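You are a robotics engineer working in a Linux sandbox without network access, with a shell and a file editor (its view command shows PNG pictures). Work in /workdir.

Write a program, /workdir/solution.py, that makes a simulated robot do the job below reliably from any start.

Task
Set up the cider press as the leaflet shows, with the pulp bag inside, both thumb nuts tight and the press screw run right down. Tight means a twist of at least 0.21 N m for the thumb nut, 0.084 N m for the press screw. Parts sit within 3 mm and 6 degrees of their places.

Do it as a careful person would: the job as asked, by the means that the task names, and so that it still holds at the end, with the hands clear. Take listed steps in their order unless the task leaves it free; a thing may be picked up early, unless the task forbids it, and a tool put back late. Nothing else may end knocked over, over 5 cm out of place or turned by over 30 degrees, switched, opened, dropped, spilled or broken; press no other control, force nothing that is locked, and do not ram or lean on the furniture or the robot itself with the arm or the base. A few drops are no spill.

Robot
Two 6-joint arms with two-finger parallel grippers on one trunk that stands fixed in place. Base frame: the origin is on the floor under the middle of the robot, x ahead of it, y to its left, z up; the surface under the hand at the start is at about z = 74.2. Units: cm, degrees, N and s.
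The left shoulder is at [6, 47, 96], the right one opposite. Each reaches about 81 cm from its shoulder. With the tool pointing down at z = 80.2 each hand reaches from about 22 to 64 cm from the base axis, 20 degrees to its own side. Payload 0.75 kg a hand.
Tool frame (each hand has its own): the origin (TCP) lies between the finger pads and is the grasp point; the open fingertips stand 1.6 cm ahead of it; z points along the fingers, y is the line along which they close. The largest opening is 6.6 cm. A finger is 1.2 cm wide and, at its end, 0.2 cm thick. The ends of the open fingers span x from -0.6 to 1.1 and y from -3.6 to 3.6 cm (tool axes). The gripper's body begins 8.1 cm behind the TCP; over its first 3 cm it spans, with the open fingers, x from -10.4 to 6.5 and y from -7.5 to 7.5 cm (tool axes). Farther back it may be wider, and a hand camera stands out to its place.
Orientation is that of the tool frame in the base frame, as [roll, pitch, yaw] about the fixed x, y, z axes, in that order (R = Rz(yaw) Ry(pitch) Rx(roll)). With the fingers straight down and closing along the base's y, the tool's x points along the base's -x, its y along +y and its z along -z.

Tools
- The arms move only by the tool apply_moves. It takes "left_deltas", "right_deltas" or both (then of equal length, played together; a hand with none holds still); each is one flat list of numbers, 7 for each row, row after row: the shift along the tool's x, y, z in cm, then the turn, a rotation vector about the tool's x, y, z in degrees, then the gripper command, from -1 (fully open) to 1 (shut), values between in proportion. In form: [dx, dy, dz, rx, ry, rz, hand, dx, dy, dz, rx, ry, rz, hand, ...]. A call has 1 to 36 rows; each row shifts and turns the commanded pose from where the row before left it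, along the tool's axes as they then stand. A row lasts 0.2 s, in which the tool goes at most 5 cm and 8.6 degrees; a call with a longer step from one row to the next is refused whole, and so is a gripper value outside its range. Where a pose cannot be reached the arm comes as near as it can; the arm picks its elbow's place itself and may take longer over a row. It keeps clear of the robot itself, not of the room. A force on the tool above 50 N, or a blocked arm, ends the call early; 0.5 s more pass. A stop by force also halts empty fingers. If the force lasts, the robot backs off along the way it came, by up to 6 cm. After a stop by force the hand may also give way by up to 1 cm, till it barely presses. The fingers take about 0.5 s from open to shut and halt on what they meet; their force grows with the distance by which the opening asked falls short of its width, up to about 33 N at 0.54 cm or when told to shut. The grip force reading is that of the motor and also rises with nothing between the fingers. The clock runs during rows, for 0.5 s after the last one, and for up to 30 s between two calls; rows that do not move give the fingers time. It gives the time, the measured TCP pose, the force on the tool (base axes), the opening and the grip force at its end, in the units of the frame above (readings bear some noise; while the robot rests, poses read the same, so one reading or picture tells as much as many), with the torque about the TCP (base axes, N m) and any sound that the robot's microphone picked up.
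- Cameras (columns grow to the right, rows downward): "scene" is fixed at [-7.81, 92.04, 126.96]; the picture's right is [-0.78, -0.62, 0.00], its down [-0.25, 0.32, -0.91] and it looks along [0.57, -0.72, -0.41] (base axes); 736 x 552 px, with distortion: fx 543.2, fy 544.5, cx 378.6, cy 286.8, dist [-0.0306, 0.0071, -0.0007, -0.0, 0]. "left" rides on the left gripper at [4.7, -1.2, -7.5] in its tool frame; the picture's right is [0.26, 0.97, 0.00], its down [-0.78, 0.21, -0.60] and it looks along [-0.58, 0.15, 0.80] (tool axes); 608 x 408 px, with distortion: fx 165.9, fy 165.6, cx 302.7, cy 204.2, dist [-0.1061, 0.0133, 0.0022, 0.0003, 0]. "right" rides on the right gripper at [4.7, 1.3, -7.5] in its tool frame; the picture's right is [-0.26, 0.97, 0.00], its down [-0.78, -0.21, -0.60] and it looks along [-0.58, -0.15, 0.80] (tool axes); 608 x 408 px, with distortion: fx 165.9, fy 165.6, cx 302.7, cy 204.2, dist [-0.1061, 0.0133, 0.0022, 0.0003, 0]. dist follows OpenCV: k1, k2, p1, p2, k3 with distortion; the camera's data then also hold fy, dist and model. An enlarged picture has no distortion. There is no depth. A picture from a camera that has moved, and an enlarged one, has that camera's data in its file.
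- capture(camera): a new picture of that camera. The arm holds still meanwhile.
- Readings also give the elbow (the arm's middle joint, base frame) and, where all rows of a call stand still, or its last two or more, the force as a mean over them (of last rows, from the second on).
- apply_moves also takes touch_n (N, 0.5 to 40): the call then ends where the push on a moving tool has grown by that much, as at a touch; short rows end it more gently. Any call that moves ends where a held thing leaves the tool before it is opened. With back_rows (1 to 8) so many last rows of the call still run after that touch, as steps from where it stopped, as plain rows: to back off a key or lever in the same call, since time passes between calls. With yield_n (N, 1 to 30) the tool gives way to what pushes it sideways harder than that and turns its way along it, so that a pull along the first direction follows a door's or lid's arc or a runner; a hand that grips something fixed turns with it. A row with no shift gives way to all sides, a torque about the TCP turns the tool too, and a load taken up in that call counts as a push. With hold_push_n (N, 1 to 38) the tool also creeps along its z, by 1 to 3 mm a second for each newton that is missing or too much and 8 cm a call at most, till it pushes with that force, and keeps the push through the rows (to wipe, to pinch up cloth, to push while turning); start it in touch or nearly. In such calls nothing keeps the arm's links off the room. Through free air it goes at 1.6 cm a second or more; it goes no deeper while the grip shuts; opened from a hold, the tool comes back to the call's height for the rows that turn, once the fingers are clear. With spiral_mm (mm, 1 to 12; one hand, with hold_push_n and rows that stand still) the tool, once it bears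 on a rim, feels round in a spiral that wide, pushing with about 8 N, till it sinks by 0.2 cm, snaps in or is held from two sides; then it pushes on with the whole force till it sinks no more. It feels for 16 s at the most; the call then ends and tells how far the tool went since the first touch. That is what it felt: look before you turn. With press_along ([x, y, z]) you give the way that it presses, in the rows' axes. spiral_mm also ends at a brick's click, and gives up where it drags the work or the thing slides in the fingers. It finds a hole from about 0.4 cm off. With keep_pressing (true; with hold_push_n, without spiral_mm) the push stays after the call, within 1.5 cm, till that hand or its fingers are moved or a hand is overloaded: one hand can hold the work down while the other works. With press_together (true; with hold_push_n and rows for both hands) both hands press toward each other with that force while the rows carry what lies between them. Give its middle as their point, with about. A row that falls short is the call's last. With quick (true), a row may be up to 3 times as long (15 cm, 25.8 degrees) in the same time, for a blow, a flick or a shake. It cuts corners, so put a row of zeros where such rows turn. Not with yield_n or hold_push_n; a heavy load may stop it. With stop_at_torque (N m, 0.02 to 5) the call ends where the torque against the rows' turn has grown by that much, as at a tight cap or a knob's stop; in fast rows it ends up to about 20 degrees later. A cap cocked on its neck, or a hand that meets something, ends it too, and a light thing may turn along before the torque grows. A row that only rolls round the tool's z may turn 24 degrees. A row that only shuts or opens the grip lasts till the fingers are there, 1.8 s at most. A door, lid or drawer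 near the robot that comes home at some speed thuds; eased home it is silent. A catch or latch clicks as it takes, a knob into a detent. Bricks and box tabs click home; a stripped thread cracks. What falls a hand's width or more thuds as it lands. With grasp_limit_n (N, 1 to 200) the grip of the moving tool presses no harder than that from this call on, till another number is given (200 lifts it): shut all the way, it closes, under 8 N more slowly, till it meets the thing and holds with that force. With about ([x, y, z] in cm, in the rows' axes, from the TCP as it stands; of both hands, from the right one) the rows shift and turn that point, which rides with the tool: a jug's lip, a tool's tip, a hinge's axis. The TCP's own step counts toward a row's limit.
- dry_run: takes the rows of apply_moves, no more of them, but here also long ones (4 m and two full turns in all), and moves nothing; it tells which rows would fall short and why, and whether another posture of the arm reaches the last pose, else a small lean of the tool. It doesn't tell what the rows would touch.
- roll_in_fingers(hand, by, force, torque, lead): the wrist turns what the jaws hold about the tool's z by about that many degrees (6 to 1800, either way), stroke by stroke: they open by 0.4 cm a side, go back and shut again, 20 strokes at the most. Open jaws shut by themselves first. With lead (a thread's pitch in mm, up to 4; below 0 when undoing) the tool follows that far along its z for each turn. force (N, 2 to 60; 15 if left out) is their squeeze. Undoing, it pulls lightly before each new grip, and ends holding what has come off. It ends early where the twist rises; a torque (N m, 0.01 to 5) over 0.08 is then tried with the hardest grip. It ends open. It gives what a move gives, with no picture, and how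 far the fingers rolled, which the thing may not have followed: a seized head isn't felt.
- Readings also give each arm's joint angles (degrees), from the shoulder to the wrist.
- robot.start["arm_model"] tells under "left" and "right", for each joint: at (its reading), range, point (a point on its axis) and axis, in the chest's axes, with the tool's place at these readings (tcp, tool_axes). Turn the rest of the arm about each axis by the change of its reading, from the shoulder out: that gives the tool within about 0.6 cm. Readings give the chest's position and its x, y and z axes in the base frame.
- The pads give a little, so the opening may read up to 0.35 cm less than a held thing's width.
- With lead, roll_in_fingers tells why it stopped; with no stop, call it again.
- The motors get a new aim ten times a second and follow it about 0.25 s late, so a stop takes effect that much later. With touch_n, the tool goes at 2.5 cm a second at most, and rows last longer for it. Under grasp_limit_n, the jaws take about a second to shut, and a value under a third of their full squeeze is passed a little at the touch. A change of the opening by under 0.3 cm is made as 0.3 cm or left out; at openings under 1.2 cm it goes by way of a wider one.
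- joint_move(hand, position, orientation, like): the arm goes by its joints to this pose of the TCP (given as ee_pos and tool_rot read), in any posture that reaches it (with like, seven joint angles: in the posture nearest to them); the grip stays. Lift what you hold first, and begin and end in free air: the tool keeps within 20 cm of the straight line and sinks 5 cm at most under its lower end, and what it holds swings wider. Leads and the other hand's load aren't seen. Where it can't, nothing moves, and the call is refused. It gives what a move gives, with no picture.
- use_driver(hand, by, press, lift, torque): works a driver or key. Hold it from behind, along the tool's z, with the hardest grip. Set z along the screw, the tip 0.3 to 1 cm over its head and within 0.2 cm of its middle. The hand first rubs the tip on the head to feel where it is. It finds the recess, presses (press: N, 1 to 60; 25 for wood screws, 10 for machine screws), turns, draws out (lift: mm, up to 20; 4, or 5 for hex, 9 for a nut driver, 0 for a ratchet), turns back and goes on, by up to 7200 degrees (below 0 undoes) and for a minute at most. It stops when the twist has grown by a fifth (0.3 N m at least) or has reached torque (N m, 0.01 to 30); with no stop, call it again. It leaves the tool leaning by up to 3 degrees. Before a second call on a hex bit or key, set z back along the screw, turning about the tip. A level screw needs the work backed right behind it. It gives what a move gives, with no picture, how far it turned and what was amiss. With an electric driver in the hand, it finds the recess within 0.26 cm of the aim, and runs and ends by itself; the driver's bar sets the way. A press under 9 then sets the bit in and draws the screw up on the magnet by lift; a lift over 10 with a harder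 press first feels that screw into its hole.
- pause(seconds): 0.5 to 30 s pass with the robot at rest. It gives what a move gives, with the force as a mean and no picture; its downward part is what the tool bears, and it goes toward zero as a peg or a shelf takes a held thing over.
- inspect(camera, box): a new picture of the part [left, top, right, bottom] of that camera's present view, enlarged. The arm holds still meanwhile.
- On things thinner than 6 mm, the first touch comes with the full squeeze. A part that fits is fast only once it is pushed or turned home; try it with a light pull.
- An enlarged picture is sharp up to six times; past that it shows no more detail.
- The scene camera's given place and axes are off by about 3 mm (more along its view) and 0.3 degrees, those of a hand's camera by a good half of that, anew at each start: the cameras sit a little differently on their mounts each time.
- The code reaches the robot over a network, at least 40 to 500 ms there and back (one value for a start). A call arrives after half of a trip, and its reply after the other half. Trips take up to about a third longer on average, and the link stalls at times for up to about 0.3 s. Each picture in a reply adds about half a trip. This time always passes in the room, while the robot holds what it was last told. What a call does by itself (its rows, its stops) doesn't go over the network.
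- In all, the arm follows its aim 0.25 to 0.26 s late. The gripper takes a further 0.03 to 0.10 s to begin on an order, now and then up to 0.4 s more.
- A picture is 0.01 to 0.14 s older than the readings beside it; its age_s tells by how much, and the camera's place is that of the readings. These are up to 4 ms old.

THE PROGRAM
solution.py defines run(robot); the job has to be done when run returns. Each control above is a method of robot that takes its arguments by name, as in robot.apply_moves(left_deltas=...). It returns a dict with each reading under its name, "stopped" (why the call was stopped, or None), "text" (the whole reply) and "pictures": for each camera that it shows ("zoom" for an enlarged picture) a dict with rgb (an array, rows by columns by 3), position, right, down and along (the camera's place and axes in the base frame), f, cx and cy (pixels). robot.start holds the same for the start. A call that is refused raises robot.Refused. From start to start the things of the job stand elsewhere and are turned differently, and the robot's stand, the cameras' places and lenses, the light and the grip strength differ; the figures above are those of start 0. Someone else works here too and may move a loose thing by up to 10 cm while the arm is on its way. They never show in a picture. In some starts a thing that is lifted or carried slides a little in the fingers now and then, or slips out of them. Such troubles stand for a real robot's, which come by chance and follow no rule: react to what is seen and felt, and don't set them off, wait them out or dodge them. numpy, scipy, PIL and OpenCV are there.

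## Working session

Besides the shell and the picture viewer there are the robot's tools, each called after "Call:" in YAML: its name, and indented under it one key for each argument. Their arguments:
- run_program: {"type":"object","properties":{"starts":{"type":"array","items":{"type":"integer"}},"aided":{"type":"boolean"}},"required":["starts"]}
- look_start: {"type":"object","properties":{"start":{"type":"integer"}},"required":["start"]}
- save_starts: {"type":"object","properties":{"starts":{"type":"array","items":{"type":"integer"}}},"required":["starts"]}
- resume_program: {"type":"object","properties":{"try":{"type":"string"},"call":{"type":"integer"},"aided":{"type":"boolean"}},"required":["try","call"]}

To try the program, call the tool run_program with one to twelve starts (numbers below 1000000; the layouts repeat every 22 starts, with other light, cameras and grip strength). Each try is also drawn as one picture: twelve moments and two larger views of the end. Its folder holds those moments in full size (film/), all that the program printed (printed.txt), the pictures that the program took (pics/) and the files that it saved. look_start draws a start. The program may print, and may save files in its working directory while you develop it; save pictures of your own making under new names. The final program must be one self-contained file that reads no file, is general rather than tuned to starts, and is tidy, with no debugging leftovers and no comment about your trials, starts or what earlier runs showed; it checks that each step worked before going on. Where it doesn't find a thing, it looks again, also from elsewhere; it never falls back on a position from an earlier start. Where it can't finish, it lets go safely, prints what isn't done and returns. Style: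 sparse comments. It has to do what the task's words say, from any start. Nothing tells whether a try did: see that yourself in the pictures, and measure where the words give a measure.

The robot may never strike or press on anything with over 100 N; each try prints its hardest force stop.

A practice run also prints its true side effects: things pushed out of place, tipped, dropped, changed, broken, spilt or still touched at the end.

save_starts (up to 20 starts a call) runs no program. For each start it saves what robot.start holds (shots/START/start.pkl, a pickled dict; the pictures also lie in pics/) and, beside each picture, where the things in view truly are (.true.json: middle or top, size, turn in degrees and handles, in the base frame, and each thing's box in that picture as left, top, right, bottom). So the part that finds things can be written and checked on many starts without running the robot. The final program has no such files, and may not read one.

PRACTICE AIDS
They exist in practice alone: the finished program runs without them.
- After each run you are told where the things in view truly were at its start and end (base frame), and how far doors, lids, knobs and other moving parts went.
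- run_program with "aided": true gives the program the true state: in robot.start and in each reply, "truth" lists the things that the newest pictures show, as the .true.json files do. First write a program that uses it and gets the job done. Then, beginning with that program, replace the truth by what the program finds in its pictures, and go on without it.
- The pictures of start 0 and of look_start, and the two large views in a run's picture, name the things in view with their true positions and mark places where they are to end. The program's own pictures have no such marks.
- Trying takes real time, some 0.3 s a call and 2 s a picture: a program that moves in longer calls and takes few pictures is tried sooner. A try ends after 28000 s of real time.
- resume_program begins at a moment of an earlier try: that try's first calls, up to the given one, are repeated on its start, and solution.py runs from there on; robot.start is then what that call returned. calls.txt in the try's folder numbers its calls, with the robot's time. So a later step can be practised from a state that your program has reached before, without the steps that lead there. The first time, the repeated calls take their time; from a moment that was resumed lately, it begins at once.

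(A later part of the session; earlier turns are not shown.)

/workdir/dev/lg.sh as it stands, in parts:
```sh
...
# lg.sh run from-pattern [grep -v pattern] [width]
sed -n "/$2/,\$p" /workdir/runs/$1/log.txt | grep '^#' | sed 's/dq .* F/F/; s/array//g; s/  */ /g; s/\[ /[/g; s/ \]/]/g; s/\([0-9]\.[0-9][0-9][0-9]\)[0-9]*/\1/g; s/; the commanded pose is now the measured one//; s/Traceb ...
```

```bash
cd /workdir; sed -n 420,700p src/i_hands.py
```

```text
                left.glide(left.within(left.pose() @ shift(z=-3)))
                return
            T = part.pose() @ G @ shift(z=-back)
            self.close_in(left, T, tolerance=0.3 if back else 0.12, way=UP if T[2, 2] < -0.8 else -T[:3, 2])
        self.attach(left, part, grip)
        right.fingers(right.held + 2.2)
        right.glide(right.pose() @ shift(z=-7))
        self.travel(right, max((moved(right.pose(), [0, -10, z]) for z in (0, 4, 8)), key=lambda T: min(self.clearance(right, T), 3)))

    def places(self, part, lie, user, reach, barred):
        """Turns and shifts that take the part, lying thus, to free places within this much of the user's reach."""
        others = np.concatenate([p.body() for p in self.belief.known if p is not part] + self.shunned[-2:])
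        room = np.minimum(np.minimum(distances(others) - 2.2, barred - 2.5), self.inland() - 2) - 2 * (not part.resting(lie))
        grid, away, choices, found = np.mgrid[24:70, -55:65, 0:1].reshape(3, -1).T, distances(part.body()), [], []
        spare = np.array([user.stretch(p + (self.table + 3) * UP) for p in grid])
        for a in range(0, 360, 360 if lie[2, 2] ** 2 > 0.999 and not part.period else 30):
            T = frame(rz(heading(part.pose()[:3, 0]) + a))
            T = moved(T, -flat(part.body(T @ lie).mean(0)))
            under = cells(grid[:, None] + part.body(T @ lie))
            least = room[under].min(1)
            cost = away[under].max(1) - 3 * np.minimum(least, 2.5) - 1.2 * np.minimum(spare, 4)
            good = (least >= 0) & (spare > 1 - reach) & (spare < 30)
            choices += [(c, a % 180 if lie[2, 2] > 0.999 else a, p, T) for c, p in zip(cost[good], grid[good])]
        for _, a, p, T in sorted(choices, key=lambda choice: choice[0]):
            if len(found) < 40 and all(a != b or norm(p - q) > 2.5 + len(found) // 20 * 4 for b, q in found):
                found.append((a, p))
                yield moved(T, p)

    def steepest(self, part, rest, grip):
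        """The pose of the hand, as near to straight down as can be, that has this grip on the resting part."""
        return min((rest @ like @ grip.hold(self.scale) for like in part.likes()), key=lambda E: E[2, 2])

    def ways_down(self, part, rest, movers, most):
        """Poses from which the part comes to this rest, with who can hold it so: the rest itself, then tipped ones."""
        yield rest, {arm: [grip for grip in grips if self.steepest(part, rest, grip)[2, 2] < -0.34] for arm, grips in movers.items()}
        ways = []
        for arm, grips in movers.items():
            for grip, tilt in product(grips, (63, 50)):
                E = self.steepest(part, rest, grip)
                tip = max(angle(E[:3, 2], -UP) - tilt, 0)
                R = frame(turn(tip * unit(np.cross(UP, E[:3, 2]))))
                low = part.body(R @ rest)[:, 2].min()
                drop = max(low - at(R @ E, arm.shape(grip.width * self.scale + 0.8))[:, 2].min() + 0.1, 0)
                if 0 < tip + 15 * drop < most:
                    ways.append((tip + 15 * drop + 5 * grip.cant / 15, (arm, tilt), moved(R @ rest, (drop - low) * UP), {arm: [grip]}))
        ways.sort(key=lambda way: way[0])
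        for k, (_, kind, lie, able) in enumerate(ways):
            if all(kind != way[1] for way in ways[:k]):
                yield lie, able

    def spot_for(self, part, user, wanted, barred=np.inf, movers=None, most=0):
        """An arm and its grips to lay the part on a free place from which the user takes it by a wanted grip, and that place."""
        movers = movers or {arm: self.usable(arm, part) for arm in (user, self.other(user))}
        for rest in part.rests()[:None if most else 1]:
            takes = [grip for grip in wanted if (self.steepest(part, rest, grip) @ grip.lean)[2, 2] < -0.4]
            for lie, able in self.ways_down(part, rest, movers, most) if takes else ():
                reach = max(angle(self.steepest(part, rest, grip)[:3, 2], -UP) for grip in takes) / 4
                for T in self.places(part, lie, user, reach, barred) if any(able.values()) else ():
                    goal = moved(T, self.table * UP)
                    for arm, grips in able.items():
                        if (any(self.rate_held(arm, part, goal @ lie, grip) > -4.5 for grip in grips)
                                and any(self.rate(user, part, goal @ rest, grip) > -4.5 for grip in takes)):
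                            return arm, part, T @ lie, grips
        return None

    def better_spot(self, part, movers):
        """A move that brings the part nearer to the left hand's grip on it, or at least into the open."""
        aims = [(self.left, GRIPS[part.name], 45), (self.right, self.passing(part), 45)]
        aims += [(arm, self.handles(part), most) for most in (45, 100) for arm in self.belief.arms[::-1 if part is self.screw else 1]]
        for user, wanted, most in aims if any(movers.values()) else ():
            move = self.spot_for(part, user, wanted, movers=movers, most=most)
            if move:
                return move
        return None

    def shift_part(self, arm, part, spot, grips):
        self.park(self.other(arm))
        if part.parent is not arm:
            self.pick(arm, part, self.plan_grip(arm, part, grips, moved(spot, self.table * UP))[1])
        self.set_down(arm, part, spot)

    def pusher(self, part, way):
        """The better arm and its pose, a little too high, with the shut fingers squarely behind the part; or None."""
        middle = part.body().mean(0)
        line = flat(middle) + min(part.body()[:, 2].min() + 1.5, middle[2]) * UP - np.outer(np.arange(16, 0, -0.1), way)
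        tip = next((p for p in line if part.distance([p]) < 1.1), line[0])
        poses = [downward(tip + 0.4 * UP, tilt, heading(way) + a) @ shift(-0.2, 0, -1.65)
                 for tilt in (0, 25, 45) for a in (90, 270, 0, 180) if part.distance([tip + 0.6 * way]) < 0.62]
        choices = [(self.merit(arm, T, self.belief.arms, 0) - T[2, 2], arm, T) for arm in self.belief.arms for T in poses]
        merit, *choice = max(choices, key=lambda choice: choice[0], default=[-np.inf])
        return choice if merit > -6 else None

    def plan_push(self, part):
        """An arm, its pose behind the part and the shortest free slide that brings the part to where a hand can grip it."""
        body, others, grips = part.body() + 0.3 * UP, [p for p in self.belief.known if p is not part], self.handles(part)
        along, wedged = heading(np.linalg.eigh(np.cov(body.T))[1][:, -1]), min(0, *(p.distance(body) for p in others))
        ways = [(way, *start) for way in map(bearing, along + np.arange(0, 360, 15)) if (start := self.pusher(part, way))]
        edge, middle = self.inland(), body.mean(0)
        for k in range(1, 21):
            ways = [(way, arm, T) for way, arm, T in ways if edge[cells(middle + k * way)] >= min(4, edge[cells(middle)])
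                    and min(p.distance(body + k * way) for p in others) > wedged - 0.25
                    and self.merit(arm, moved(T, (k + 1) * way), [part, *self.belief.arms], 0) > -8]
            for way, arm, T in ways if k % 2 == 0 else ():
                if any(self.rate(arm, part, moved(part.pose(), k * way + 0.2 * UP), grip) > -5 for grip in grips):
                    return arm, moved(T, -0.35 * UP), (k + 1.3) * way
        return None

    def push(self, part):
        """Slides a part out of a tight place with the shut fingers; tells whether there was a way."""
        plan, self.misses = part.parent is None and self.plan_push(part), 0
        log("push", part.name, plan and plan[2])
        if plan:
            arm, T, slide = plan
            self.park(self.other(arm))
            arm.fingers(0)
            self.travel(arm, arm.within(moved(T, 4 * UP)))
            self.close_in(arm, moved(T, 2 * UP), tolerance=0.2)
            self.close_in(arm, T, (0, 0, 1.65), 0.12)
            arm.glide(moved(T, slide), 0.5, free=False, touch_n=18)
            part.put(None, moved(part.local(), slide), ANYHOW)
            part.known = False
            arm.glide(arm.within(moved(arm.pose(), 5 * UP - unit(slide))), 1.5)
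        return bool(plan)

    def fetch(self, part, goal, rise=3.0):
        """Gets the part into the left hand: at once, from the right hand, or after laying it in a better place."""
        left, right, wanted = self.left, self.right, GRIPS[part.name]
        for _ in range(8):
            if not part.known:
                self.find_again(part)
            if part.parent is left:
                return
            if part.parent is right:
                self.hand_over(part)
                continue
            arm, (merit, grip) = left, self.plan_grip(left, part, wanted, goal, rise)
            passing = self.passing(part) if merit < -5.5 else []
            other = self.plan_grip(right, part, passing)
            if other[0] > merit:
                arm, (merit, grip) = right, other
            if merit < -5.5 and self.misses > 1 and self.push(part):
                continue
            move = merit < -5.5 and (self.better_spot(part, {a: self.usable(a, part) for a in (left, right)})
                                     or self.better_spot(part, {a: self.improvised(a, part) for a in (left, right)}))
            log("fetch", part.name, arm.side, merit, bool(move))
            if move:
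                self.shift_part(*move)
            elif merit > -12:
                self.park(self.other(arm), 16 if arm is right and part.point()[1] < -12 else 35)
                self.pick(arm, part, grip)
            elif not self.push(part):
                break
        raise Trouble(f"no hand can get at the {part.name}")

    def towed(self, hitch, way):
        """The base's poses, centimetre by centimetre, while its ring is drawn along a line at this bearing."""
        front, back = (flat(self.base.point(*r * bearing(hitch))) for r in (RING, -RING))
        for _ in range(36):
            along = unit(front - back) * RING * self.scale
            yield frame(rz(heading(along) - hitch), front - along + self.table * UP)
            front, back = front + bearing(way), front - 2 * along

    def ring_hold(self, T, hitch, flip, tilt):
        """The left hand on the ring of a base at T, leaning as far as its reach demands."""
        tip = at(T, (RING * bearing(hitch) + 3.0 * UP) * self.scale)
        for lean in range(0, 36, 2):
            R = turn(lean * bearing(heading(tip - self.left.shoulder) - 90)) @ T[:3, :3]
            E = frame(R, tip) @ downward((0, 0, 0), tilt, hitch + flip) @ shift(z=-1.65)
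            if self.left.spare(moved(E, 3 * UP)) > 6:
                break
        return E

    def tows(self, lack):
        """Ways to draw the base until nothing lacks, the cheapest first, with the parts that must make way."""
        costs = {self.plate: 1.5, self.hoop: 2, self.beam: 2, self.bag: 2, **dict.fromkeys(self.nuts, 1)}
        things = [p for p in self.aboard(None) if p is not self.base]
        home, now, found = heading(self.left.shoulder - self.base.point()), distances(self.base.body()), []
        for hitch in (-126, -90, -54, 54, 90, 126):
            facing = heading(self.base.pose()[:3, 0]) + hitch
            for way in facing + np.arange(-50, 51, 10) if abs(wrap(facing - home)) < 75 else ():
                track = list(self.towed(hitch, way))
                end = next((k for k, T in enumerate(track) if lack(T) < -0.8), None)
                if not end:
                    continue
                swept = np.concatenate([self.base.body(T) for T in track[1:end + 1]])
                lane = distances(swept)
                blockers = [p for p in things if lane[cells(p.body())].min() < min(2.2, now[cells(p.body())].min())]
                cost = end / 15 + abs(way - facing) / 40 + 0.3 * max(15 - self.inland()[cells(track[end][:3, 3])], 0)
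                if self.top[cells(swept[swept[:, 2] < self.table + 1])].mean() > 0.995 and all(p in costs for p in blockers):
                    found += [(cost + sum(costs[p] for p in moving), hitch, track[:end + 1], moving, swept)
                              for moving in (blockers, blockers + [self.bag])[:1 + (self.bag in set(things) - set(blockers))]]
        return sorted(found, key=lambda tow: tow[0])

    def plan_tow(self, lack, tilts):
        left, base = self.left, self.base
        aboard = [base, self.right] + self.aboard(base)
        for _, hitch, track, blockers, swept in self.tows(lack):
            choices = []
            for hold in product([hitch], (-90, 90), tilts):
                poses = [self.ring_hold(T, *hold) for T in track[::3] + track[-1:]]
                own = min(base.distance(at(E, BODY_CLOUD), T) for E, T in zip(poses, track[::3] + track[-1:]))
                choices.append((min(self.merit(left, E, aboard + blockers, 3.2) for E in poses) + 20 * min(own - 1.2, 0),
                                hold, np.concatenate([at(E, BODY_CLOUD) for E in poses])))
            merit, hold, hand = max(choices, key=lambda choice: choice[0])
            if merit < -5:
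                continue
            moves, places = [], {part: part.start for part in blockers}
            for part in sorted(blockers, key=lambda p: -np.ptp(p.points[:, :2])):
                barred = np.r_[swept, hand[hand[:, 2] < part.body()[:, 2].max() + 2.5], right_of(0)]
                move = self.spot_for(part, left, GRIPS[part.name], distances(barred))
                if move is None:
                    break
                moves.append(move)
                part.start = move[2]
            for part, start in places.items():
                part.start = start
            if len(moves) == len(blockers):
                return hold, track, moves
        return None

    def draw(self, hold, track):
        """Draws the base along the track by its ring, with the force that it turns out to need; heaving lessens that."""
        left, base = self.left, self.base
        poses = [self.ring_hold(T, *hold) for T in track]
        way, pull, press, done = unit(flat(gap(poses[0], poses[-1]))), 18.0, 4.0, 0
        for end in (*range(1, len(poses) - 1, 2), len(poses) - 1):
            force = pull * way - (press - self.heave + 0.5 * pull * np.tan(angle(poses[end][:3, 2], -UP) * RAD)) * UP
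            stopped = left.follow([left.pulling(E, force) for E in poses[done:end + 1]], free=False)
            lag, rise = gap(left.pose(), poses[end])[:3] @ np.c_[way, -UP]
            log("towed", end, pull, lag, left.force, left.opening, gap(left.pose(), poses[end])[2:], self.heave)
            self.heave = np.clip(self.heave + 0.5 * (55 if stopped else norm(flat(left.force))) - 17, 0, 24)
            pull, press, done = np.clip(pull + 12 * lag, 0, 42), np.clip(press + 8 * rise, 0, 16), end
            if stopped or lag > 3:
                break
        base.put(None, moved(track[done], -self.table * UP), [1.5, 1.5, 0.1, 0.2, 0.2, 5])
        left.relax()
        return track[:done + 1]

    def tow(self, lack):
        """Draws the base toward the left arm until lack(its pose) is gone."""
        left, base = self.left, self.base
        for _ in range(12):
            plans = (self.plan_tow(lambda T: lack(T) - share * lack(base.pose()), tilts)
                     for tilts in ((0,), (-15, 15)) for share in (0, 0.6))
            plan = lack(base.pose()) > 0.5 and next(filter(None, plans), None)
            if not plan:
                break
            hold, track, moves = plan
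            log("tow", hold, len(track), track[-1][:3, 3], [(m[0].side, m[1].name, m[2][:2, 3]) for m in moves])
            for move in moves:
                self.shift_part(*move)
            self.park(self.right)
            left.fingers(3.2)
            self.travel(left, self.viewpoint(left, base))
            self.sight(left, base)
            if norm(base.point() - track[0][:3, 3]) > 1.5:
                continue
            self.travel(left, moved(self.ring_hold(base.pose(), *hold), 3.5 * UP))
            self.sight(left, base)
            self.close_in(left, moved(self.ring_hold(base.pose(), *hold), 2.3 * UP), tolerance=0.2)
            self.close_in(left, self.ring_hold(base.pose(), *hold), tolerance=0.25)
            left.fingers(0)
            log("rim", left.opening)
            track = self.draw(hold, track)
            left.fingers(3.2)
            left.glide(left.within(moved(left.pose(), 4 * UP)), 1.5)
            left.glide(left.within(moved(left.pose(), 15 * UP)))
            self.travel(left, self.viewpoint(left, base))
            hitch = base.sized(shift(*RING * bearing(hold[0])))
            guesses = [gap(track[-1], T @ hitch @ frame(rz(a)) @ inv(hitch)) for T in track[::-3] for a in about(24, 8)]
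            self.belief.best_fit(left, left.picture(np.r_[base.body(), base.body(track[0])], 10), [base], base.slot, guesses)
            if not self.confirm(left, base, standing(base.pose())):
                self.find_again(base)
            log("base at", base.point(), heading(base.pose()[:3, 0]), heading(track[-1][:3, 0]), lack(base.pose()))
        if lack(base.pose()) > 2:
            raise Trouble("the base does not come within reach")
```

```bash
cd /workdir; cat src/j_job.py
```

```text
# ---------------------------------------------------------------- the job

BASKET_TOP = POCKET_FLOOR + STAVE_LENGTH + 0.23
BAG_LEVEL, PLATE_LEVEL, ENTRY = 2.6, 12.55, 0.6
# For a seated part: the share of its edges that shows, and how far it may seem aside, proud and askew.
SEATS = {"stave": (0.7, 0.4, 0.4, 4), "hoop": (0.75, 0.17, 0.25, 2.2), "bag": (0.4, 0.8, 0.9, 6),
         "plate": (0.6, 0.17, 0.35, 4.5), "beam": (0.8, 0.3, 0.3, 2)}
NUT_TORQUE, SCREW_TORQUE = 0.21, 0.084


class Job(Hands):
    def __init__(self, robot):
        super().__init__(robot)
        self.failures, self.basket, self.hooped, self.friction = dict.fromkeys(self.staves, 0), [], False, 0.03

    def lack(self, T):
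        """Centimetres by which the left arm falls short of the work on a base at T."""
        points = [*circle(5.33, 10, RING_TOP + STAVE_LENGTH + 1), (-POST, 0, STUD_TOP + 3), (POST, 0, STUD_TOP + 3),
                  (0, 0, POST_TOP + 2.8 + SCREW_LENGTH)]
        return -min(map(self.left.stretch, at(T, np.array(points) * self.scale)))

    def make_room(self):
        """Moves the nuts out of the middle of the table and draws the base there."""
        for nut in sorted(self.nuts, key=lambda nut: -nut.point()[1]) * 2:
            move = nut.point()[1] < 32 and (self.spot_for(nut, self.left, GRIPS["nut"], distances(right_of(34)))
                                            or self.spot_for(nut, self.left, HANDLES["nut"][:3]))
            if move:
                self.shift_part(*move)
        self.tow(self.lack)
        apart = distances(self.base.body()) - 5
        for nut in self.nuts:
            move = apart[cells(nut.point())] < 3 and self.spot_for(nut, self.left, GRIPS["nut"], apart)
            if move:
                self.shift_part(*move)

    def tap(self, point):
        """Presses on a point with the shut fingers."""
        left = self.left
        left.fingers(0)
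        poses = [frame(left.aimed(point, tilt, 0, roll), point) @ shift(-0.2, 0, -1.65) for tilt in (0, 15) for roll in about(90, 30)]
        T = max(poses, key=lambda T: self.merit(left, moved(T, 2 * UP)))
        self.travel(left, moved(T, 2.5 * UP))
        self.close_in(left, moved(T, 0.8 * UP), tolerance=0.15)
        left.glide(moved(T, -2 * UP), 0.5, free=False, touch_n=12)
        log("tap", (left.pose() - T)[2, 3], left.force)
        left.glide(left.within(moved(T, 4 * UP)), 1.5)
        left.fingers(4)

    def centre(self, part, seat, beyond):
        """Pushes a part to the middle of its seat, and this far on, with one pad of the open hand."""
        left, off = self.left, flat(part.point() - self.place(seat)[:3, 3])
        way, opening = -unit(off), GRIPS[part.name][0].width * self.scale + 1.3
        holds = [frame(rz(heading(way) + a)) @ grip.pose(self.scale) for grip in GRIPS[part.name] for a in (-90, 90)]
        G = max((G for G in holds if G[:3, 3] @ way < 1),
                key=lambda G: self.merit(left, moved(G, self.place(seat)[:3, 3]), [part, *self.staves], opening) - 3 * G[2, 2])
        left.grip = 1 - opening / 3.3
        self.travel(left, moved(G, self.place(seat)[:3, 3] + off + 4 * UP))
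        self.sight(left, part, JOGGED)
        T = moved(G, self.place(seat)[:3, 3])
        self.close_in(left, moved(T, off + 2.2 * UP), tolerance=0.2)
        self.close_in(left, moved(T, off + 0.1 * UP), (0, 0, 1), 0.12)
        T, lead = moved(T, (0.7 + (left.opening - opening) / 2 + beyond) * way), np.zeros(3)
        for _ in range(9):
            left.glide(moved(T, lead), 0.3, free=False)
            miss = flat(at(T, UP) - at(left.pose(), UP))
            log("centre", miss, lead, left.force, left.opening)
            lead += miss + 0.1 * unit(miss)
            if miss @ way < 0.04 or norm(lead) > 2.2:
                break
        left.glide(moved(T, -0.6 * way), 0.5, free=False)
        left.glide(left.within(moved(left.pose(), 4 * UP)), 1.5)

    def misfit(self, part, seat):
        """How far the part is beside its seat and above it, and by how many degrees it is askew."""
        T = inv(self.base.pose()) @ part.pose()
        likes = part.likes(2 * (not part.period or part is self.screw))
        d = min((gap(self.base.sized(seat), T @ like) for like in likes), key=lambda d: norm(d[3:]))
        return np.array([norm(d[:2]), abs(d[2]), norm(d[3:])])

    def at_seat(self, part, seat):
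        return part.known and part.parent not in self.belief.arms and (self.misfit(part, seat) < (1, 1.3, 11)).all()

    def measure(self, part, seat):
        """Finds how a part lies that was left at its seat; the hoop may ride on the staves, and seems a little far off."""
        left, base, left_at, loose = self.left, self.base, part.pose(), part in (self.hoop, self.plate)
        rides = ((0.3, 0.4, 4), (0.8, 0.7, 8), (1.7, 0.4, 20)) * (part is self.hoop)
        guesses = [0] + [np.r_[aside * bearing(a) + rise * UP, tilt * bearing(a + 90)]
                         for aside, rise, tilt in rides for a in range(0, 360, 45)]
        for from_afar in (False, True)[loose:]:
            part.put(base, base.sized(seat), ASKEW if loose else 1.5 * SEATED)
            if from_afar:
                self.travel(left, self.viewpoint(left, part))
            view = left.picture(base.body(), 5) if loose else left.picture(part.body(), 30)
            share = self.belief.best_fit(left, view, [part, base], part.slot, guesses)[part]
            likeness = Sight(left, view).likeness(left, [part])
            if part is self.hoop:
                part.start = moved(part.start, 0.09 * unit(flat(at(inv(base.pose()), view.T[:3, 3]))))
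            log("check_seat", part.name, int(from_afar), share, likeness, self.misfit(part, seat))
            if share > SEATS[part.name][0] and likeness > 0.05:
                return
        part.known = False
        self.find_again(part, [left_at])

    def settle(self, part, seat, tops):
        """Checks the part in its seat, presses it home on the highest of its tops and centres it; the hand gives a little."""
        limits, lead = np.array(SEATS[part.name][1:]), np.zeros(3)
        for attempt in range(7):
            self.measure(part, seat)
            _, proud, askew = misfit = self.misfit(part, seat)
            if (misfit < limits * (1 + np.array([0.1, 0.25, 0.25]) * max(attempt - 2, 0))).all():
                if part.parent is not self.base:
                    part.put(self.base, self.base.sized(seat), SEATED)
                return
            if not self.at_seat(part, seat):
                break
            if part in (self.hoop, self.plate) and (proud < limits[1] and askew < limits[2] or askew > 6 and attempt % 2):
                way = unit(flat(self.place(seat)[:3, 3] - part.point()))
                lead = (0.18 + 0.8 * max(lead @ way, 0)) * way
                self.centre(part, seat, norm(lead) + 0.3 * (askew > 6))
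            else:
                self.tap(max((part.point(*top) for top in tops), key=lambda p: p[2]))
        raise Trouble(f"the {part.name} is not in its seat")

    def mount(self, part, seat, mouth, tops, marks=(), push=0.4, fall=0.0):
        """Takes the part to its seat on the base, which it enters at the height of the mouth; it may slide the last way alone."""
        if not self.at_seat(part, seat):
            goal, depth = seat @ shift(z=fall), (mouth - seat[2, 3] - fall) * self.scale
            self.fetch(part, self.place(goal), depth + 1.5)
            self.bound = {part: [seat]}
            self.lower(self.left, part, lambda: self.place(goal), depth, [self.base, *marks], push)
            self.let_go(self.left, part, self.base, 4 * SEATED)
        self.settle(part, seat, tops)

    def seat_stave(self, stave, pocket):
        self.mount(stave, pocket @ shift(z=POCKET_FLOOR), RING_TOP, [(0, 0, 0), (0, 0, STAVE_LENGTH)])

    def fit_stave(self, pocket):
        """Takes a stray stave before those in the rack, and those from the right; one that has proved hard comes last."""
        stave = min(self.failures, key=lambda s: (s not in self.left.load() + self.right.load(), self.failures[s] // 2,
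                                                  s.parent is self.rack, round(s.start[0, 3] / 2) * self.rack.pose()[1, 0]))
        try:
            self.seat_stave(stave, pocket)
        except Trouble as trouble:
            self.failures[stave] += not isinstance(trouble, Dropped) and stave.parent is not self.base
            raise
        del self.failures[stave]
        self.basket.append(stave)

    def fit_hoop(self):
        """A hoop that had to go back to the table may have drawn a stave out, so the staves are checked again then."""
        if self.hooped and self.hoop.point()[2] < self.table + 3:
            for stave, pocket in zip(self.basket, POCKETS):
                self.seat_stave(stave, pocket)
        self.hooped = True
        self.mount(self.hoop, shift(z=BASKET_TOP - HOOP_HEIGHT), BASKET_TOP, circle(5.6, 12, HOOP_HEIGHT), (), 0.08, 1.1)

    def fill(self, part, level, tops, push):
        """Puts a part into the basket, and checks that the hoop has stayed in its place."""
        self.mount(part, shift(z=level), BASKET_TOP, tops, [self.hoop], push)
        self.fit_hoop()

    def tighten(self, torque):
        """Turns on by degrees with the hardest grip; tells whether the part bears the torque, with some to spare."""
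        left, wanted, felt = self.left, 1.3 * torque + 0.04 + self.friction, [0]
        left.fingers(0)
        while min(felt[-2:]) < wanted and len(felt) < (30 if max(felt) > torque else 10) and left.command[5] < 171:
            left.roll(left.command[5] + np.clip((wanted - left.torque) / 0.06, 0.6, 2))
            log("probe", left.command[5] - left.q[5], left.q[5], left.torque)
            felt.append(left.torque)
        left.roll(left.q[5] + left.play[5])
        return min(felt[-2:]) >= wanted or np.median(felt[-9:]) > 1.15 * torque + 0.02 + self.friction

    def take_again(self, part, lowest):
        """Grips a part on its thread anew, with the wrist turned back."""
        left, grip = self.left, GRIPS[part.name][0]
        G, left.grip = grip.pose(self.scale), 1 - grip.opening(self.scale) / 3.3
        part.relabel(self.best_turn(left, part, part.pose(), G, grip.opening(self.scale), roll=-150)[1])
        if norm((part.pose() @ G - left.pose())[:3, 3]) > 4:
            self.travel(left, moved(part.pose() @ G, 2.5 * UP))
        else:
            left.roll(left.joints_for(part.pose() @ G)[5])
            self.friction += 0.3 * (abs(left.torque) - self.friction)
        self.sight(left, part, JOGGED, [self.beam])
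        log("height", part.local()[:3, 3] / self.scale, self.friction)
        try:
            self.close_in(left, moved(part.pose() @ G, max(lowest * self.scale - part.local()[2, 3], 0) * UP), tolerance=0.1)
            self.shut_on(left, part, grip.width)
        except Trouble:
            part.known = False
            raise
        left.glide(moved(left.pose(), -0.15 * UP), 1.0, free=False)

    def leave_on_thread(self, part, x, T):
        left, T = self.left, inv(self.base.pose()) @ T
        sigma = [0.04, 0.04, 0.2, 0.5, 0.5, 8 * (part.period > 0)]
        part.put(self.base, frame(rz(heading(T[:3, 0])), [x * self.scale, 0, T[2, 3]]), sigma)
        left.fingers(GRIPS[part.name][0].opening(self.scale))
        left.glide(left.within(moved(left.pose(), 2.4 * UP)), 1.5)

    def straighten(self, part):
        """Brings the hand in line with a part that has slid in it, under a light squeeze."""
        left, T = self.left, part.pose()
        left.fingers(0, 6)
        left.glide(min((T @ like @ GRIPS[part.name][0].pose(self.scale) for like in part.likes()), key=left.off), 1.0, free=False)
        part.put(left, inv(left.pose()) @ T, IN_HAND)

    def stroke(self):
        """Turns the wrist to its end under a light squeeze; tells whether the part has bound on the way."""
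        return self.left.roll(155, 12, stop_at_torque=0.12, grasp_limit_n=16) or self.left.torque > 0.12

    def start_nut(self, nut, seat):
        self.lower(self.left, nut, lambda: self.place(seat), ENTRY, [self.base, self.beam], 0.3, roll=-150, rim=0.9)
        if angle(self.left.pose()[:3, 2], -UP) > 3:
            self.leave_on_thread(nut, seat[0, 3], nut.pose())

    def start_screw(self, screw, seat):
        """Sets the screw's tip in the bush and turns it, until a light pull shows that the thread has caught."""
        left, tip = self.left, -SCREW_LENGTH * self.scale * UP
        for aside in [0, 0, *circle(0.25, 4)]:
            self.lower(left, screw, lambda: moved(self.place(seat), ENTRY * UP + aside), 0, [self.base, self.beam], 0.9, tip, -150)
            if angle(left.pose()[:3, 2], -UP) > 3:
                self.straighten(screw)
            if self.stroke():
                log("bound at start", left.q[5], left.torque)
                left.roll(-165, 12)
            left.fingers(0)
            T = left.pose()
            left.glide(moved(T, UP), 0.5, free=False)
            log("tug", (left.pose() - T)[2, 3], left.force, screw.point()[2] - self.place(seat)[2, 3], left.opening)
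            if (left.pose() - T)[2, 3] < 0.2 - 0.06 * left.force[2]:
                left.glide(T, 0.5, free=False)
                return self.leave_on_thread(screw, 0, screw.pose())
        raise Trouble("the screw does not catch")

    def run_down(self, part, start, x, mouth, lowest, torque):
        """Starts the part on its thread, at the height of the mouth, and turns it down until it bears the torque.

        A part that binds while it is still high is cocked, and is backed off."""
        left, base, seat = self.left, self.base, shift(x, 0, mouth - ENTRY)
        if not (part.known and part.parent not in self.belief.arms and (self.misfit(part, seat) < (0.7, 3, 8)).all()):
            self.fetch(part, self.place(seat))
            self.bound = {part: [seat @ frame(rz(a)) for a in range(0, part.period or 1, 20)]}
            self.park(self.right)
            start(part, seat)
        part.put(base, inv(base.pose()) @ part.pose(), SEATED)
        binds = 0
        for count in range(30):
            if left.grip < 1:
                self.take_again(part, lowest)
            hold, high = inv(left.pose()) @ part.pose(), part.local()[2, 3] / self.scale > (lowest + seat[2, 3]) / 2 + 0.15
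            stopped = self.stroke()
            log("stroke", part.name, count, stopped, high, left.q[5], left.torque, left.opening, left.force, left.pose()[:3, 3])
            if stopped and high and binds < 3:
                stopped, binds = False, binds + 1
                left.roll(-165, 12)
            tight = stopped and self.tighten(torque)
            self.leave_on_thread(part, x, left.pose() @ hold)
            if tight:
                self.sight(left, part, JOGGED, [self.beam])
                log("tight at", part.local()[2, 3] / self.scale - lowest)
                return
        raise Trouble(f"the {part.name} does not come tight")

    def steps(self):
        yield "finding the base", self.calibrate
        yield "finding the kit", self.find_kit
        yield "drawing the base within reach", self.make_room
        for k, pocket in enumerate(POCKETS):
            yield f"stave {k + 1}", self.fit_stave, pocket
        yield "the hoop", self.fit_hoop
        yield "the pulp bag", self.fill, self.bag, BAG_LEVEL, [(0, 0, 11.87)], 0.15
        yield "the plate", self.fill, self.plate, PLATE_LEVEL, circle(1.5, 6, PLATE_HEIGHT), 0
        yield "the beam", self.mount, self.beam, shift(z=POST_TOP), STUD_TOP, circle(8, 2, BEAM_HEIGHT)
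        for k, x in enumerate((POST, -POST)):
            yield f"thumb nut {k + 1}", self.run_down, self.nuts[k], self.start_nut, x, STUD_TOP, POST_TOP + BEAM_HEIGHT, NUT_TORQUE
        yield ("the press screw", self.run_down, self.screw, self.start_screw, 0, POST_TOP + 1.84 + SCREW_LENGTH,
               PLATE_LEVEL + PLATE_HEIGHT + SCREW_LENGTH, SCREW_TORQUE)
        yield "clearing the hands", self.free_hands

    def free_hands(self):
        """Lets go of what stands firm, draws both hands back and sets down what they carry."""
        arms = sorted(self.belief.arms, key=lambda arm: len(arm.load()))
        for arm in arms:
            if arm.grip == 1 and not arm.load():
                arm.fingers(arm.opening + 1.3)
        for arm in arms:
            try:
                if self.bag not in arm.load():
                    self.park(arm)
            except Trouble:
                arm.glide(arm.within(moved(arm.pose() @ shift(z=-3), 6 * UP)), 1.5)
                self.park(arm)
        if self.back < np.inf and not self.base.known:
            self.find_again(self.base)
        for arm in arms:
            for part in arm.load():
                G = inv(part.local())
                grip = Grip(G[:3, 3] / self.scale, arm.held, lie=turn([0, 180, 0]) @ G[:3, :3].T)
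                move = self.better_spot(part, {arm: [grip]})
                if move:
                    self.shift_part(*move)

    def recover(self):
        self.free_hands()
        if self.back < np.inf:
            self.travel(self.left, self.viewpoint(self.left, self.base))
            self.sight(self.left, self.base)
            for part in (self.rack, self.hoop, self.bag, self.plate, self.beam, *self.nuts, self.screw):
                if not part.known:
                    self.find_again(part)
            if self.aboard(self.base):
                self.tow(lambda T: self.lack(T) - 1)

    def persist(self, step, *arguments, tries=12):
        """Does a step, and after a mishap puts things right and begins it again; tells whether it is done."""
        for attempt in range(tries):
            try:
                if attempt:
                    self.recover()
                step(*arguments)
                return True
            except Exception as mishap:
                log("MISHAP", mishap)
                print(f"{mishap}.")
        return False


def run(robot):
    job = Job(robot)
    steps = list(job.steps())
    while steps and job.persist(*steps[0][1:]):
        steps.pop(0)
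    if steps:
        job.persist(job.free_hands, tries=1)
        print("Not done:", ", ".join(step[0] for step in steps))
    else:
        print("The press is set up.")
```

```bash
cd /workdir; grep -n "slipped" runs/04[67]_*/printed.txt | cut -c1-160
```

```text
runs/046_start110/printed.txt:1:the plate slipped from the left hand.
runs/046_start111/printed.txt:1:the nut slipped from the left hand.
runs/046_start111/printed.txt:2:the nut slipped from the left hand.
runs/046_start115/printed.txt:2:the plate slipped from the left hand.
runs/047_start121/printed.txt:1:the nut slipped from the left hand.
runs/047_start126/printed.txt:1:the nut slipped from the left hand.
runs/047_start132/printed.txt:2:the nut slipped from the left hand.
runs/047_start133/printed.txt:1:the nut slipped from the left hand.
```

```bash
cd /workdir; for r in 047_start132 047_start121 047_start126 047_start133 046_start111; do echo == $r; grep -n -B7 "MISHAP the nut slipped" runs/$r/log.txt | sed 's/dq .* F/F/; s/array//g; s/  */ /g; s/\[ /[/g; s/ \]/]/g; s/\([0-9]\.[0-9][0-9]\)[0-9]*/\1/g; s/Traceback.*//' | cut -c1-200; done; cat runs/047_start132/printed.txt | head -30
```

```text
== 047_start132
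== 047_start121
== 047_start126
== 047_start133
== 046_start111
the left hand does not get down to the stave.
the nut slipped from the left hand.
the nut is not to be found.
the nut is not to be found.
the nut is not to be found.
the nut is not to be found.
the nut is not to be found.
the nut is not to be found.
the nut is not to be found.
FAILED nut1
```

```bash
cd /workdir; cat src/h_bench.py
```

```text
# ---------------------------------------------------------------- moving, looking and handling

ON_TABLE = np.array([0.7, 0.7, 0.2, 0.4, 0.4, 4.0])
IN_HAND = np.array([0.15, 0.06, 0.15, 1.0, 1.5, 1.0])
SLID = np.array([0.45, 0.15, 0.45, 3.5, 4.5, 3.5])
ANYHOW = np.array([0.5, 0.5, 0.4, 7.0, 7.0, 7.0])
NUDGED = np.array([0.5, 0.5, 0.03, 0.05, 0.05, 2.0])
STRAYED = np.array([0.5, 0.5, 0.3, 3.0, 3.0, 3.0])
JOGGED = np.array([0.08, 0.08, 0.05, 0.03, 0.03, 0.4])
SEATED = np.array([0.08, 0.08, 0.08, 0.4, 0.4, 1.0])
ASKEW = np.array([0.25, 0.25, 0.3, 2.5, 2.5, 0.0])


def downward(p, tilt=0.0, way=0.0):
    return frame(rz(way) @ turn([0, 180 - tilt, 0]), p)


def standing(T):
    return frame(rz(heading(T[:3, 0])), flat(T[:3, 3]))


def about(limit, step):
    return sorted(range(-limit, limit + 1, step), key=abs)


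def distances(P):
    chart = np.ones((100, 150), np.uint8)
    chart[cells(P)] = 0
    return cv2.distanceTransform(chart, cv2.DIST_L2, 5)


def right_of(y):
    return CHART[CHART[..., 1] < y]


class Bench:
    def __init__(self, robot):
        self.belief = belief = Belief(74.2)
        self.left, self.right = Arm(robot, belief, "left"), Arm(robot, belief, "right")
        self.base = Part(belief, "base", base_solids(), 4.4, 180)
        self.rack = Part(belief, "rack", rack_solids(), 2.0, 180)
        self.staves = [Part(belief, "stave", stave_solids(), STAVE_LENGTH, 180, two_ended=True) for _ in SLOTS]
        self.hoop = Part(belief, "hoop", hoop_solids(), HOOP_HEIGHT)
        self.bag = Part(belief, "bag", bag_solids(), 9.6, heavy=True)
        self.plate = Part(belief, "plate", plate_solids(), 0.8)
        self.beam = Part(belief, "beam", beam_solids(), BEAM_HEIGHT, 180)
        self.nuts = [Part(belief, "nut", nut_solids(), NUT_HEIGHT, two_ended=True) for _ in range(2)]
        self.screw = Part(belief, "screw", screw_solids(), 1.3, 180)
        self.holder = Part(belief, "holder", holder_solids(), 3.73, 90)
        self.top, self.back, self.bound, self.shunned = None, np.inf, {}, []
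        self.surveys = self.misses = self.heave = 0

    table = property(lambda self: self.belief.table)
    scale = property(lambda self: self.belief.scale)

    def other(self, arm):
        return self.left if arm is self.right else self.right

    def place(self, seat):
        return self.base.pose() @ self.base.sized(seat)

    def aboard(self, carrier):
        return [part for part in self.belief.known if part.parent is carrier]

    def clearance(self, arm, T, ignore=(), opening=None, sweep=(0,)):
        P, forearm = (np.concatenate([points + d for d in sweep]) for points in (at(T, arm.shape(opening)), arm.forearm(T)))
        things = [part for part in self.belief.known if part.parent is not arm] + [self.other(arm)]
        (x, y, z), P = P.T, np.r_[P, forearm[forearm[:, 2] < self.table + 26]]
        leaflet = np.maximum(self.back + 0.55 * (z - self.table) - x, 14 - y) + 1
        deck, shoulders = np.maximum(x - 18.2, z - 83.4), np.hypot(x - 6, np.abs(y) - 47) - 8
        lost = [part.distance(P, self.place(seat)) for part, seats in self.bound.items() if not part.known for seat in seats[::2]]
        return min(np.min([z - self.table + 0.55, x - 3, leaflet, deck, shoulders]), *lost,
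                   *(thing.distance(P) for thing in things if thing not in ignore))

    def merit(self, arm, T, ignore=(), opening=None):
        """0 for a pose with room to come and go, falling below -10 for one that is out of reach or touches something."""
        q = arm.joints_for(T)
        spare = arm.room(q)
        if spare < 0:
            return spare - 100
        clear = self.clearance(arm, T, ignore, opening, (0, 3 * UP, 8 * UP, -5 * T[:3, 2]))
        return 20 * min(clear - 0.5, 0) + min(clear - 2, 0) + min(spare - 20, 0) / 10 - abs(q[5]) / 150

    def way_up(self, arm, T):
        """The step, a centimetre high, by which the hand best rises from T."""
        def clear(way):
            return min(self.clearance(arm, T, sweep=[k * way for k in (3, 6, 9, 13)]), 2.5) - norm(flat(way))

        return UP if clear(UP) > 2 else max([UP, *(UP + circle(0.4, 8))], key=clear)

    def routes(self, arm, ends, like):
        """Ways up, across and down: first the direct ones, from the lowest on, then those that swerve."""
        (start, _, _), (T, _, _) = ends
        low, high = sorted((start[2, 3], T[2, 3]))
        for aside in (None, *circle(8, 6)):
            for level in (*np.arange(low, high - 3, 7), *(high + np.array([0, 4, 8, 12, 17, 23]))):
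                A, B = (arm.within(moved(E, (level - E[2, 3]) * up)) if level > E[2, 3] else E for E, _, up in ends)
                path = [arm.q] + (arm.line(A) if norm(A[:3, 3] - start[:3, 3]) > 0.5 else [])
                q = arm.joints_for(B, like)
                if aside is not None:
                    middle = (path[-1] + q) / 2
                    path += arm.arc(arm.joints_for(arm.within(moved(arm.pose(middle), aside)), middle), path[-1])
                path += arm.arc(q, path[-1])
                path += arm.line(T, start=q) if norm(B[:3, 3] - T[:3, 3]) > 0.5 else []
                if all(np.abs(a - b).max() < 30 or a[4] * b[4] < 0 for a, b in zip(path, path[1:])):
                    yield 0.01 * max(level - high, 0) + 0.3 * (aside is not None), path

    def travel(self, arm, T, like=None):
        """Goes to T by the lowest way that keeps clear of everything."""
        ends = [(E, self.clearance(arm, E), self.way_up(arm, E)) for E in (arm.pose(), T)]
        best = (-0.85, None)
        for cost, path in self.routes(arm, ends, arm.joints_for(T, like)) if ends[1][1] > 0 else ():
            rooms = [arm.room(q, wrist=-90) for q in path]
            worst = min(0, min(rooms) - min(0.4, rooms[0], rooms[-1]))
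            for pose in map(arm.pose, path[1:]):
                if worst - cost <= best[0]:
                    break
                wanted = min(3.0, *(0.8 * clear - 0.2 + norm((pose - E)[:3, 3] * [0.35, 0.35, 0.1]) for E, clear, _ in ends))
                worst = min(worst, (self.clearance(arm, pose) - wanted) / max(wanted, 0.5))
            best = max(best, (worst - cost, path), key=lambda choice: choice[0])
            if worst >= 0 and best[1] is path or cost >= 0.3 > -best[0]:
                break
        if best[1] is None:
            raise Trouble(f"no clear way for the {arm.side} arm")
        if best[0] < -0.3: log("tight way", best[0])
        if arm.follow(best[1][1:]):
            raise Trouble(f"the {arm.side} arm was stopped")

    def park(self, arm, aside=35):
        T = downward([26, aside * np.sign(arm.shoulder[1]), self.table + 34], 0, -90 * (aside < 35))
        if arm.off(T) > 3:
            self.travel(arm, T)

    def calibrate(self):
        """Finds the base and learns each arm's errors from a round of looks at it."""
        belief, base = self.belief, self.base
        self.park(self.right)
        for arm, side in ((self.left, 1), (self.right, -1)):
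            self.travel(arm, downward([36, 3 + 6 * side, 106], 28, -12 * side))
            if not base.known:
                self.find_base(arm)
            spread, views = belief.P.copy(), []
            for distance, tilt, swerve, roll in ((42, 30, 0, 0), (36, 28, 0, 25), (34, 30, 30, 65), (34, 30, -30, 10),
                                                 (32, 20, -20, -50), (32, 15, 0, -95), (34, 42, 15, -20)):
                self.travel(arm, arm.lookout(base.point(z=5), distance, tilt, swerve * side, roll * side))
                views.append((arm.picture(at(base.pose(), circle(11, 8, 4)), 12), arm.q))
                belief.best_fit(arm, views[-1][0], [base], arm.offsets, about(8 * (len(views) < 3), 4))
            belief.P, shares = spread, []
            for view, arm.q in views:
                belief.fade(arm.flex, 0.4, arm.FLEX)
                shares.append(belief.observe(arm, view, [base])[base])
            if np.median(shares) < 0.6:
                raise Trouble("the base does not show clearly")
            self.park(arm)

    def find_base(self, arm):
        for _ in range(3):
            sight = Sight(arm, arm.picture())
            score, T = sight.candidates(self.base, BENCH, 1)[0]
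            if score > 0.7:
                self.base.put(None, T, [3, 3, 0.01, 0.05, 0.05, 6])
                if self.belief.best_fit(arm, sight.view, [self.base], self.base.slot, range(0, 180, 12))[self.base] > 0.6:
                    return
            self.base.known = False
            self.travel(arm, moved(arm.pose(), [0, 14 if arm.pose()[1, 3] < 12 else -26, 0]))
        raise Trouble("the base is not to be seen")

    def survey(self):
        """Wide pictures of the whole table, each time from other places."""
        sights, jog = [], 4 * bool(self.surveys) * bearing(130 * self.surveys)
        self.surveys += 1
        for arm, side in ((self.right, -1), (self.left, 1)):
            self.park(self.other(arm))
            for x, y, tilt in ((32, 10, 8), (50, 16, 38), (52, 36, 38), (31, 40, 6)):
                self.travel(arm, arm.within(downward(jog + [x, y * side, self.table + 31], tilt)))
                sights.append(Sight(arm, arm.picture()))
        return sights

    def scout(self, point):
        """The arm that is to look at this point, with the other one out of its way."""
        arm = self.left if point[1] > -6 else self.right
        if self.other(arm).pose()[1, 3] * np.sign(arm.shoulder[1]) > -28:
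            self.park(self.other(arm))
        return arm

    def viewpoint(self, arm, part):
        middle = part.body().mean(0)
        size = np.linalg.norm(part.body() - middle, axis=1).max()
        poses = [arm.lookout(middle, 17 + 1.2 * size + back, tilt, swerve)
                 for back in (0, 6, 12) for tilt, swerve in ((12, 0), (22, 50), (22, -50))]
        seen = [np.mean(first_hit(self.belief.placed(arm)[:-2], at(T, arm.lens[:3, 3]), part.body() - at(T, arm.lens[:3, 3]))[2]
                        == self.belief.known.index(part)) for T in poses]
        merits = [self.merit(arm, T) + 4 * share - 0.1 * k for k, (T, share) in enumerate(zip(poses, seen))]
        return poses[int(np.argmax(merits))]

    def confirm(self, arm, part, T):
        """Looks closely at where the part seems to lie, and keeps it there if it does."""
        belief = self.belief
        self.lay(part, T)
        viewpoint, part.known = self.viewpoint(arm, part), False
        if self.merit(arm, viewpoint) < -8:
            return False
        self.travel(arm, viewpoint)
        x, P, part.known = belief.x.copy(), belief.P.copy(), True
        view = arm.picture(part.body(), 16)
        turns = about(90, 6) if part is self.base else about(8 * (part.period > 0), 4)
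        share = belief.best_fit(arm, view, [part], part.slot, turns)[part]
        view.T = arm.camera()
        groups = [[part], self.aboard(part) * (part is self.rack)]
        likeness = min(Sight(arm, view).likeness(arm, parts) for parts in groups if parts)
        log("confirm", part.name, part.point(), share, likeness)
        if share < 0.45 or share + 2 * min(likeness, 0.25) < 1 or self.mistaken(part):
            belief.x, belief.P, part.known = x, P, False
        return part.known

    def mistaken(self, part):
        """Whether the part has been put where another of its kind is."""
        return any(other.name == part.name and other is not part and norm((other.body() - part.body()).mean(0)) < 0.9
                   for other in self.belief.known)

    def lay(self, part, T):
        """Takes the part to lie at T on the table."""
        if part is self.screw or not part.resting(T):
            part.put(None, T, ANYHOW)
        else:
            part.put(None, T, ON_TABLE * [1, 1, 1, 1, 1, part.period > 0 or abs(T[2, 2]) < 0.9])

    def pick_out(self, part, sights):
        """Tries the likeliest places for the part in the sights."""
        found = sorted((c for sight in sights for c in sight.candidates(part, BENCH)), key=lambda c: -c[0])
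        tried = []
        for score, T in found:
            on_table = self.top[cells(T[:3, 3] + circle(np.ptp(part.points[:, 0]) / 2 + 4, 24))].mean() > 0.4
            if score > 0.6 and on_table and len(tried) < 7 and all(norm(T[:3, 3] - p) > 2.5 for p in tried):
                tried.append(T[:3, 3])
                log("candidate", part.name, score)
                if self.confirm(self.scout(T[:3, 3]), part, T):
                    return True
        return False

    def trial(self, arm, part, T, sights):
        """Fits the part to all the sights from T on; gives the shares of its edges and colours that agree."""
        belief, q, results = self.belief, arm.q, []
        self.lay(part, T)
        for sight in sights + sights[:1]:
            arm.q = sight.q
            belief.fade(arm.flex, 0.5, arm.FLEX)
            share = belief.observe(arm, sight.view, [part], 0.35)[part]
            results.append((share, sight.likeness(arm, [part, *self.aboard(part)])))
        arm.q = q
        log("trial", part.name, part.body().mean(0), part.pose()[2, :3], np.round(results, 2).T.tolist())
        return np.mean(sorted(results[1:])[-3:], 0)

    def identify(self, arm, part, sights, middle, hints=()):
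        """Puts the part at the pose near this point that agrees best with the sights, if any does."""
        belief, zone = self.belief, middle[:2] + [[-20, -20], [20, 20]]
        haze = part not in (self.base, self.rack) and Silhouettes(part, sights)
        poses = [moved(T, -self.table * UP) for T in hints]
        if haze:
            poses += haze.guesses(self.top, zone, middle[2] - self.table + 17, 0.5)
        if part not in self.staves:
            poses += [sight.candidates(part, zone, 1)[0][1] for sight in sights]
        x, P = belief.x, belief.P
        best = (-np.inf, x, P, part.parent, part.start, False)
        for k, T in enumerate(poses):
            belief.x, belief.P = x.copy(), P.copy()
            share, likeness = self.trial(arm, part, T, sights)
            fill, hinted = haze and haze.score(part.local()), k < len(hints)
            erect = part.pose()[2, 2]
            score = 2 * share + 0.5 * likeness + 0.5 * max(fill, 0) + 0.15 * hinted + 0.25 * (erect > 0.9)
            log("score", score, fill)
            plain = share > 0.8 or share > 0.45 and likeness > 0.25 and (hinted or fill >= 0)
            if plain and score > best[0] and not (part.heavy and erect < -0.3 or self.mistaken(part)):
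                best = (score, belief.x, belief.P, None, part.start, True)
        _, belief.x, belief.P, part.parent, part.start, part.known = best
        log("search", part.name, best[0], part.body().mean(0), part.pose()[2, :3])

    def search(self, part, middle, hints=(), final=False):
        """Looks from several sides for the part near this point; tells whether it is found."""
        arm, sights = self.scout(middle), []
        if not arm.load():
            arm.grip = -1.0
        for tilt, swerve in ((8, 0), (32, 75), (38, 0), (32, -75)):
            poses = [arm.lookout(middle, distance, tilt, swerve, -0.6 * swerve) for distance in (32, 38, 44)]
            T = next((T for T in poses if self.clearance(arm, T) > 3 and arm.spare(T) > 3), None)
            if T is not None:
                self.travel(arm, T)
                sights.append(Sight(arm, arm.picture(middle + circle(16, 8))))
        if sights:
            self.identify(arm, part, sights, middle, hints)
        if part.known and not final and norm(flat(part.body().mean(0) - middle)) > 9:
            part.known = False
            return self.search(part, part.body().mean(0), [part.pose()], True)
        return part.known

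    def hunt(self, part, sights):
        """Looks for the part wherever these sights of the whole table suggest; tells whether it is found."""
        if part not in self.staves and self.pick_out(part, sights):
            return True
        tried = []
        for T in Silhouettes(part, sights).guesses(self.top, BENCH, 9, 0.7) if part not in (self.base, self.rack) else ():
            middle = flat(part.body(T).mean(0)) + (self.table + 2) * UP
            if len(tried) < 3 and all(norm(middle - p) > 8 for p in tried):
                tried.append(middle)
                if self.search(part, middle):
                    return True
        return False

    def find_again(self, part, hints=()):
        """Looks for a part that is not where it was: around that place and on top of the press, then all over the table."""
        hints = [part.pose(), *hints, *map(self.place, self.bound.get(part, ()))]
        places, top = [flat(part.body().mean(0)) + (self.table + 2) * UP], self.base.point(z=POST_TOP)
        if norm(flat(places[0] - top)) < 20 and part is not self.base:
            places.insert(int(part.parent is not self.base or part.point()[2] < self.table + 10), top)
        if not (any(self.search(part, place, hints) for place in places) or self.hunt(part, self.survey())):
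            raise Trouble(f"the {part.name} is not to be found")
        if part is self.base and not self.confirm(self.scout(part.point()), part, standing(part.pose())):
            raise Trouble("the base does not show clearly")

    def find_kit(self):
        sights = self.survey()
        self.top = np.uint8(cv2.blur(np.float32(sum(sight.table_votes(CHART + self.table * UP) for sight in sights)), (3, 3)) > 0)
        for stave, slot in zip(self.staves, SLOTS):
            stave.put(self.rack, stave.sized(slot), [0.08, 0.08, 0.05, 1.0, 1.0, 1.5])
        for part in (self.beam, self.plate, self.hoop, self.rack, self.bag, *self.nuts, self.screw, self.holder):
            if not part.known and self.hunt(part, sights):
                for sight in sights:
                    sight.cover([(p.solids, p.pose(), self.scale) for p in (part, *self.aboard(part))])
            if not part.known and part is not self.holder:
                raise Trouble(f"the {part.name} is not to be found")
        self.chart_table(self.top)
        self.park(self.right)

    def chart_table(self, light):
        """Charts the free table: light, within straight edges about the kit, and short of the leaflet behind it."""
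        def edge(way, swing, farthest):
            along, span = CHART @ bearing(way + 90), kit @ bearing(way + 90)
            gain = (light - 0.6) * (along > span.min()) * (along < span.max())
            lines = [(way + a, (kit @ bearing(way + a)).max() + d) for a in about(swing, 1) for d in range(farthest)]
            way, far = max(lines, key=lambda line: gain[CHART @ bearing(line[0]) < line[1]].sum())
            light[CHART @ bearing(way) >= far] = 0
            return way

        kit = np.concatenate([part.body() for part in self.belief.known])
        outline = cv2.convexHull(np.int32(np.transpose(cells(kit)[::-1])))
        cv2.fillConvexPoly(light, outline, 1)
        front = edge(180, 12, 9)
        for side in (-90, 90):
            edge(front + side, 0, 26)
        self.back = max(part.body()[:, 0].max() for part in (self.hoop, self.bag, self.plate)) + 2
        light[int(self.back):, 84:] = 0
        pieces = cv2.connectedComponents(cv2.morphologyEx(cv2.fillConvexPoly(light, outline, 1), cv2.MORPH_OPEN, np.ones((7, 7))))[1]
        self.top = cv2.fillConvexPoly(np.uint8(pieces == pieces[cells(self.base.point())]), outline, 1)

    def inland(self):
        """A chart of how far it is to the edge of the free table."""
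        return cv2.distanceTransform(self.top, cv2.DIST_L2, 5)
```

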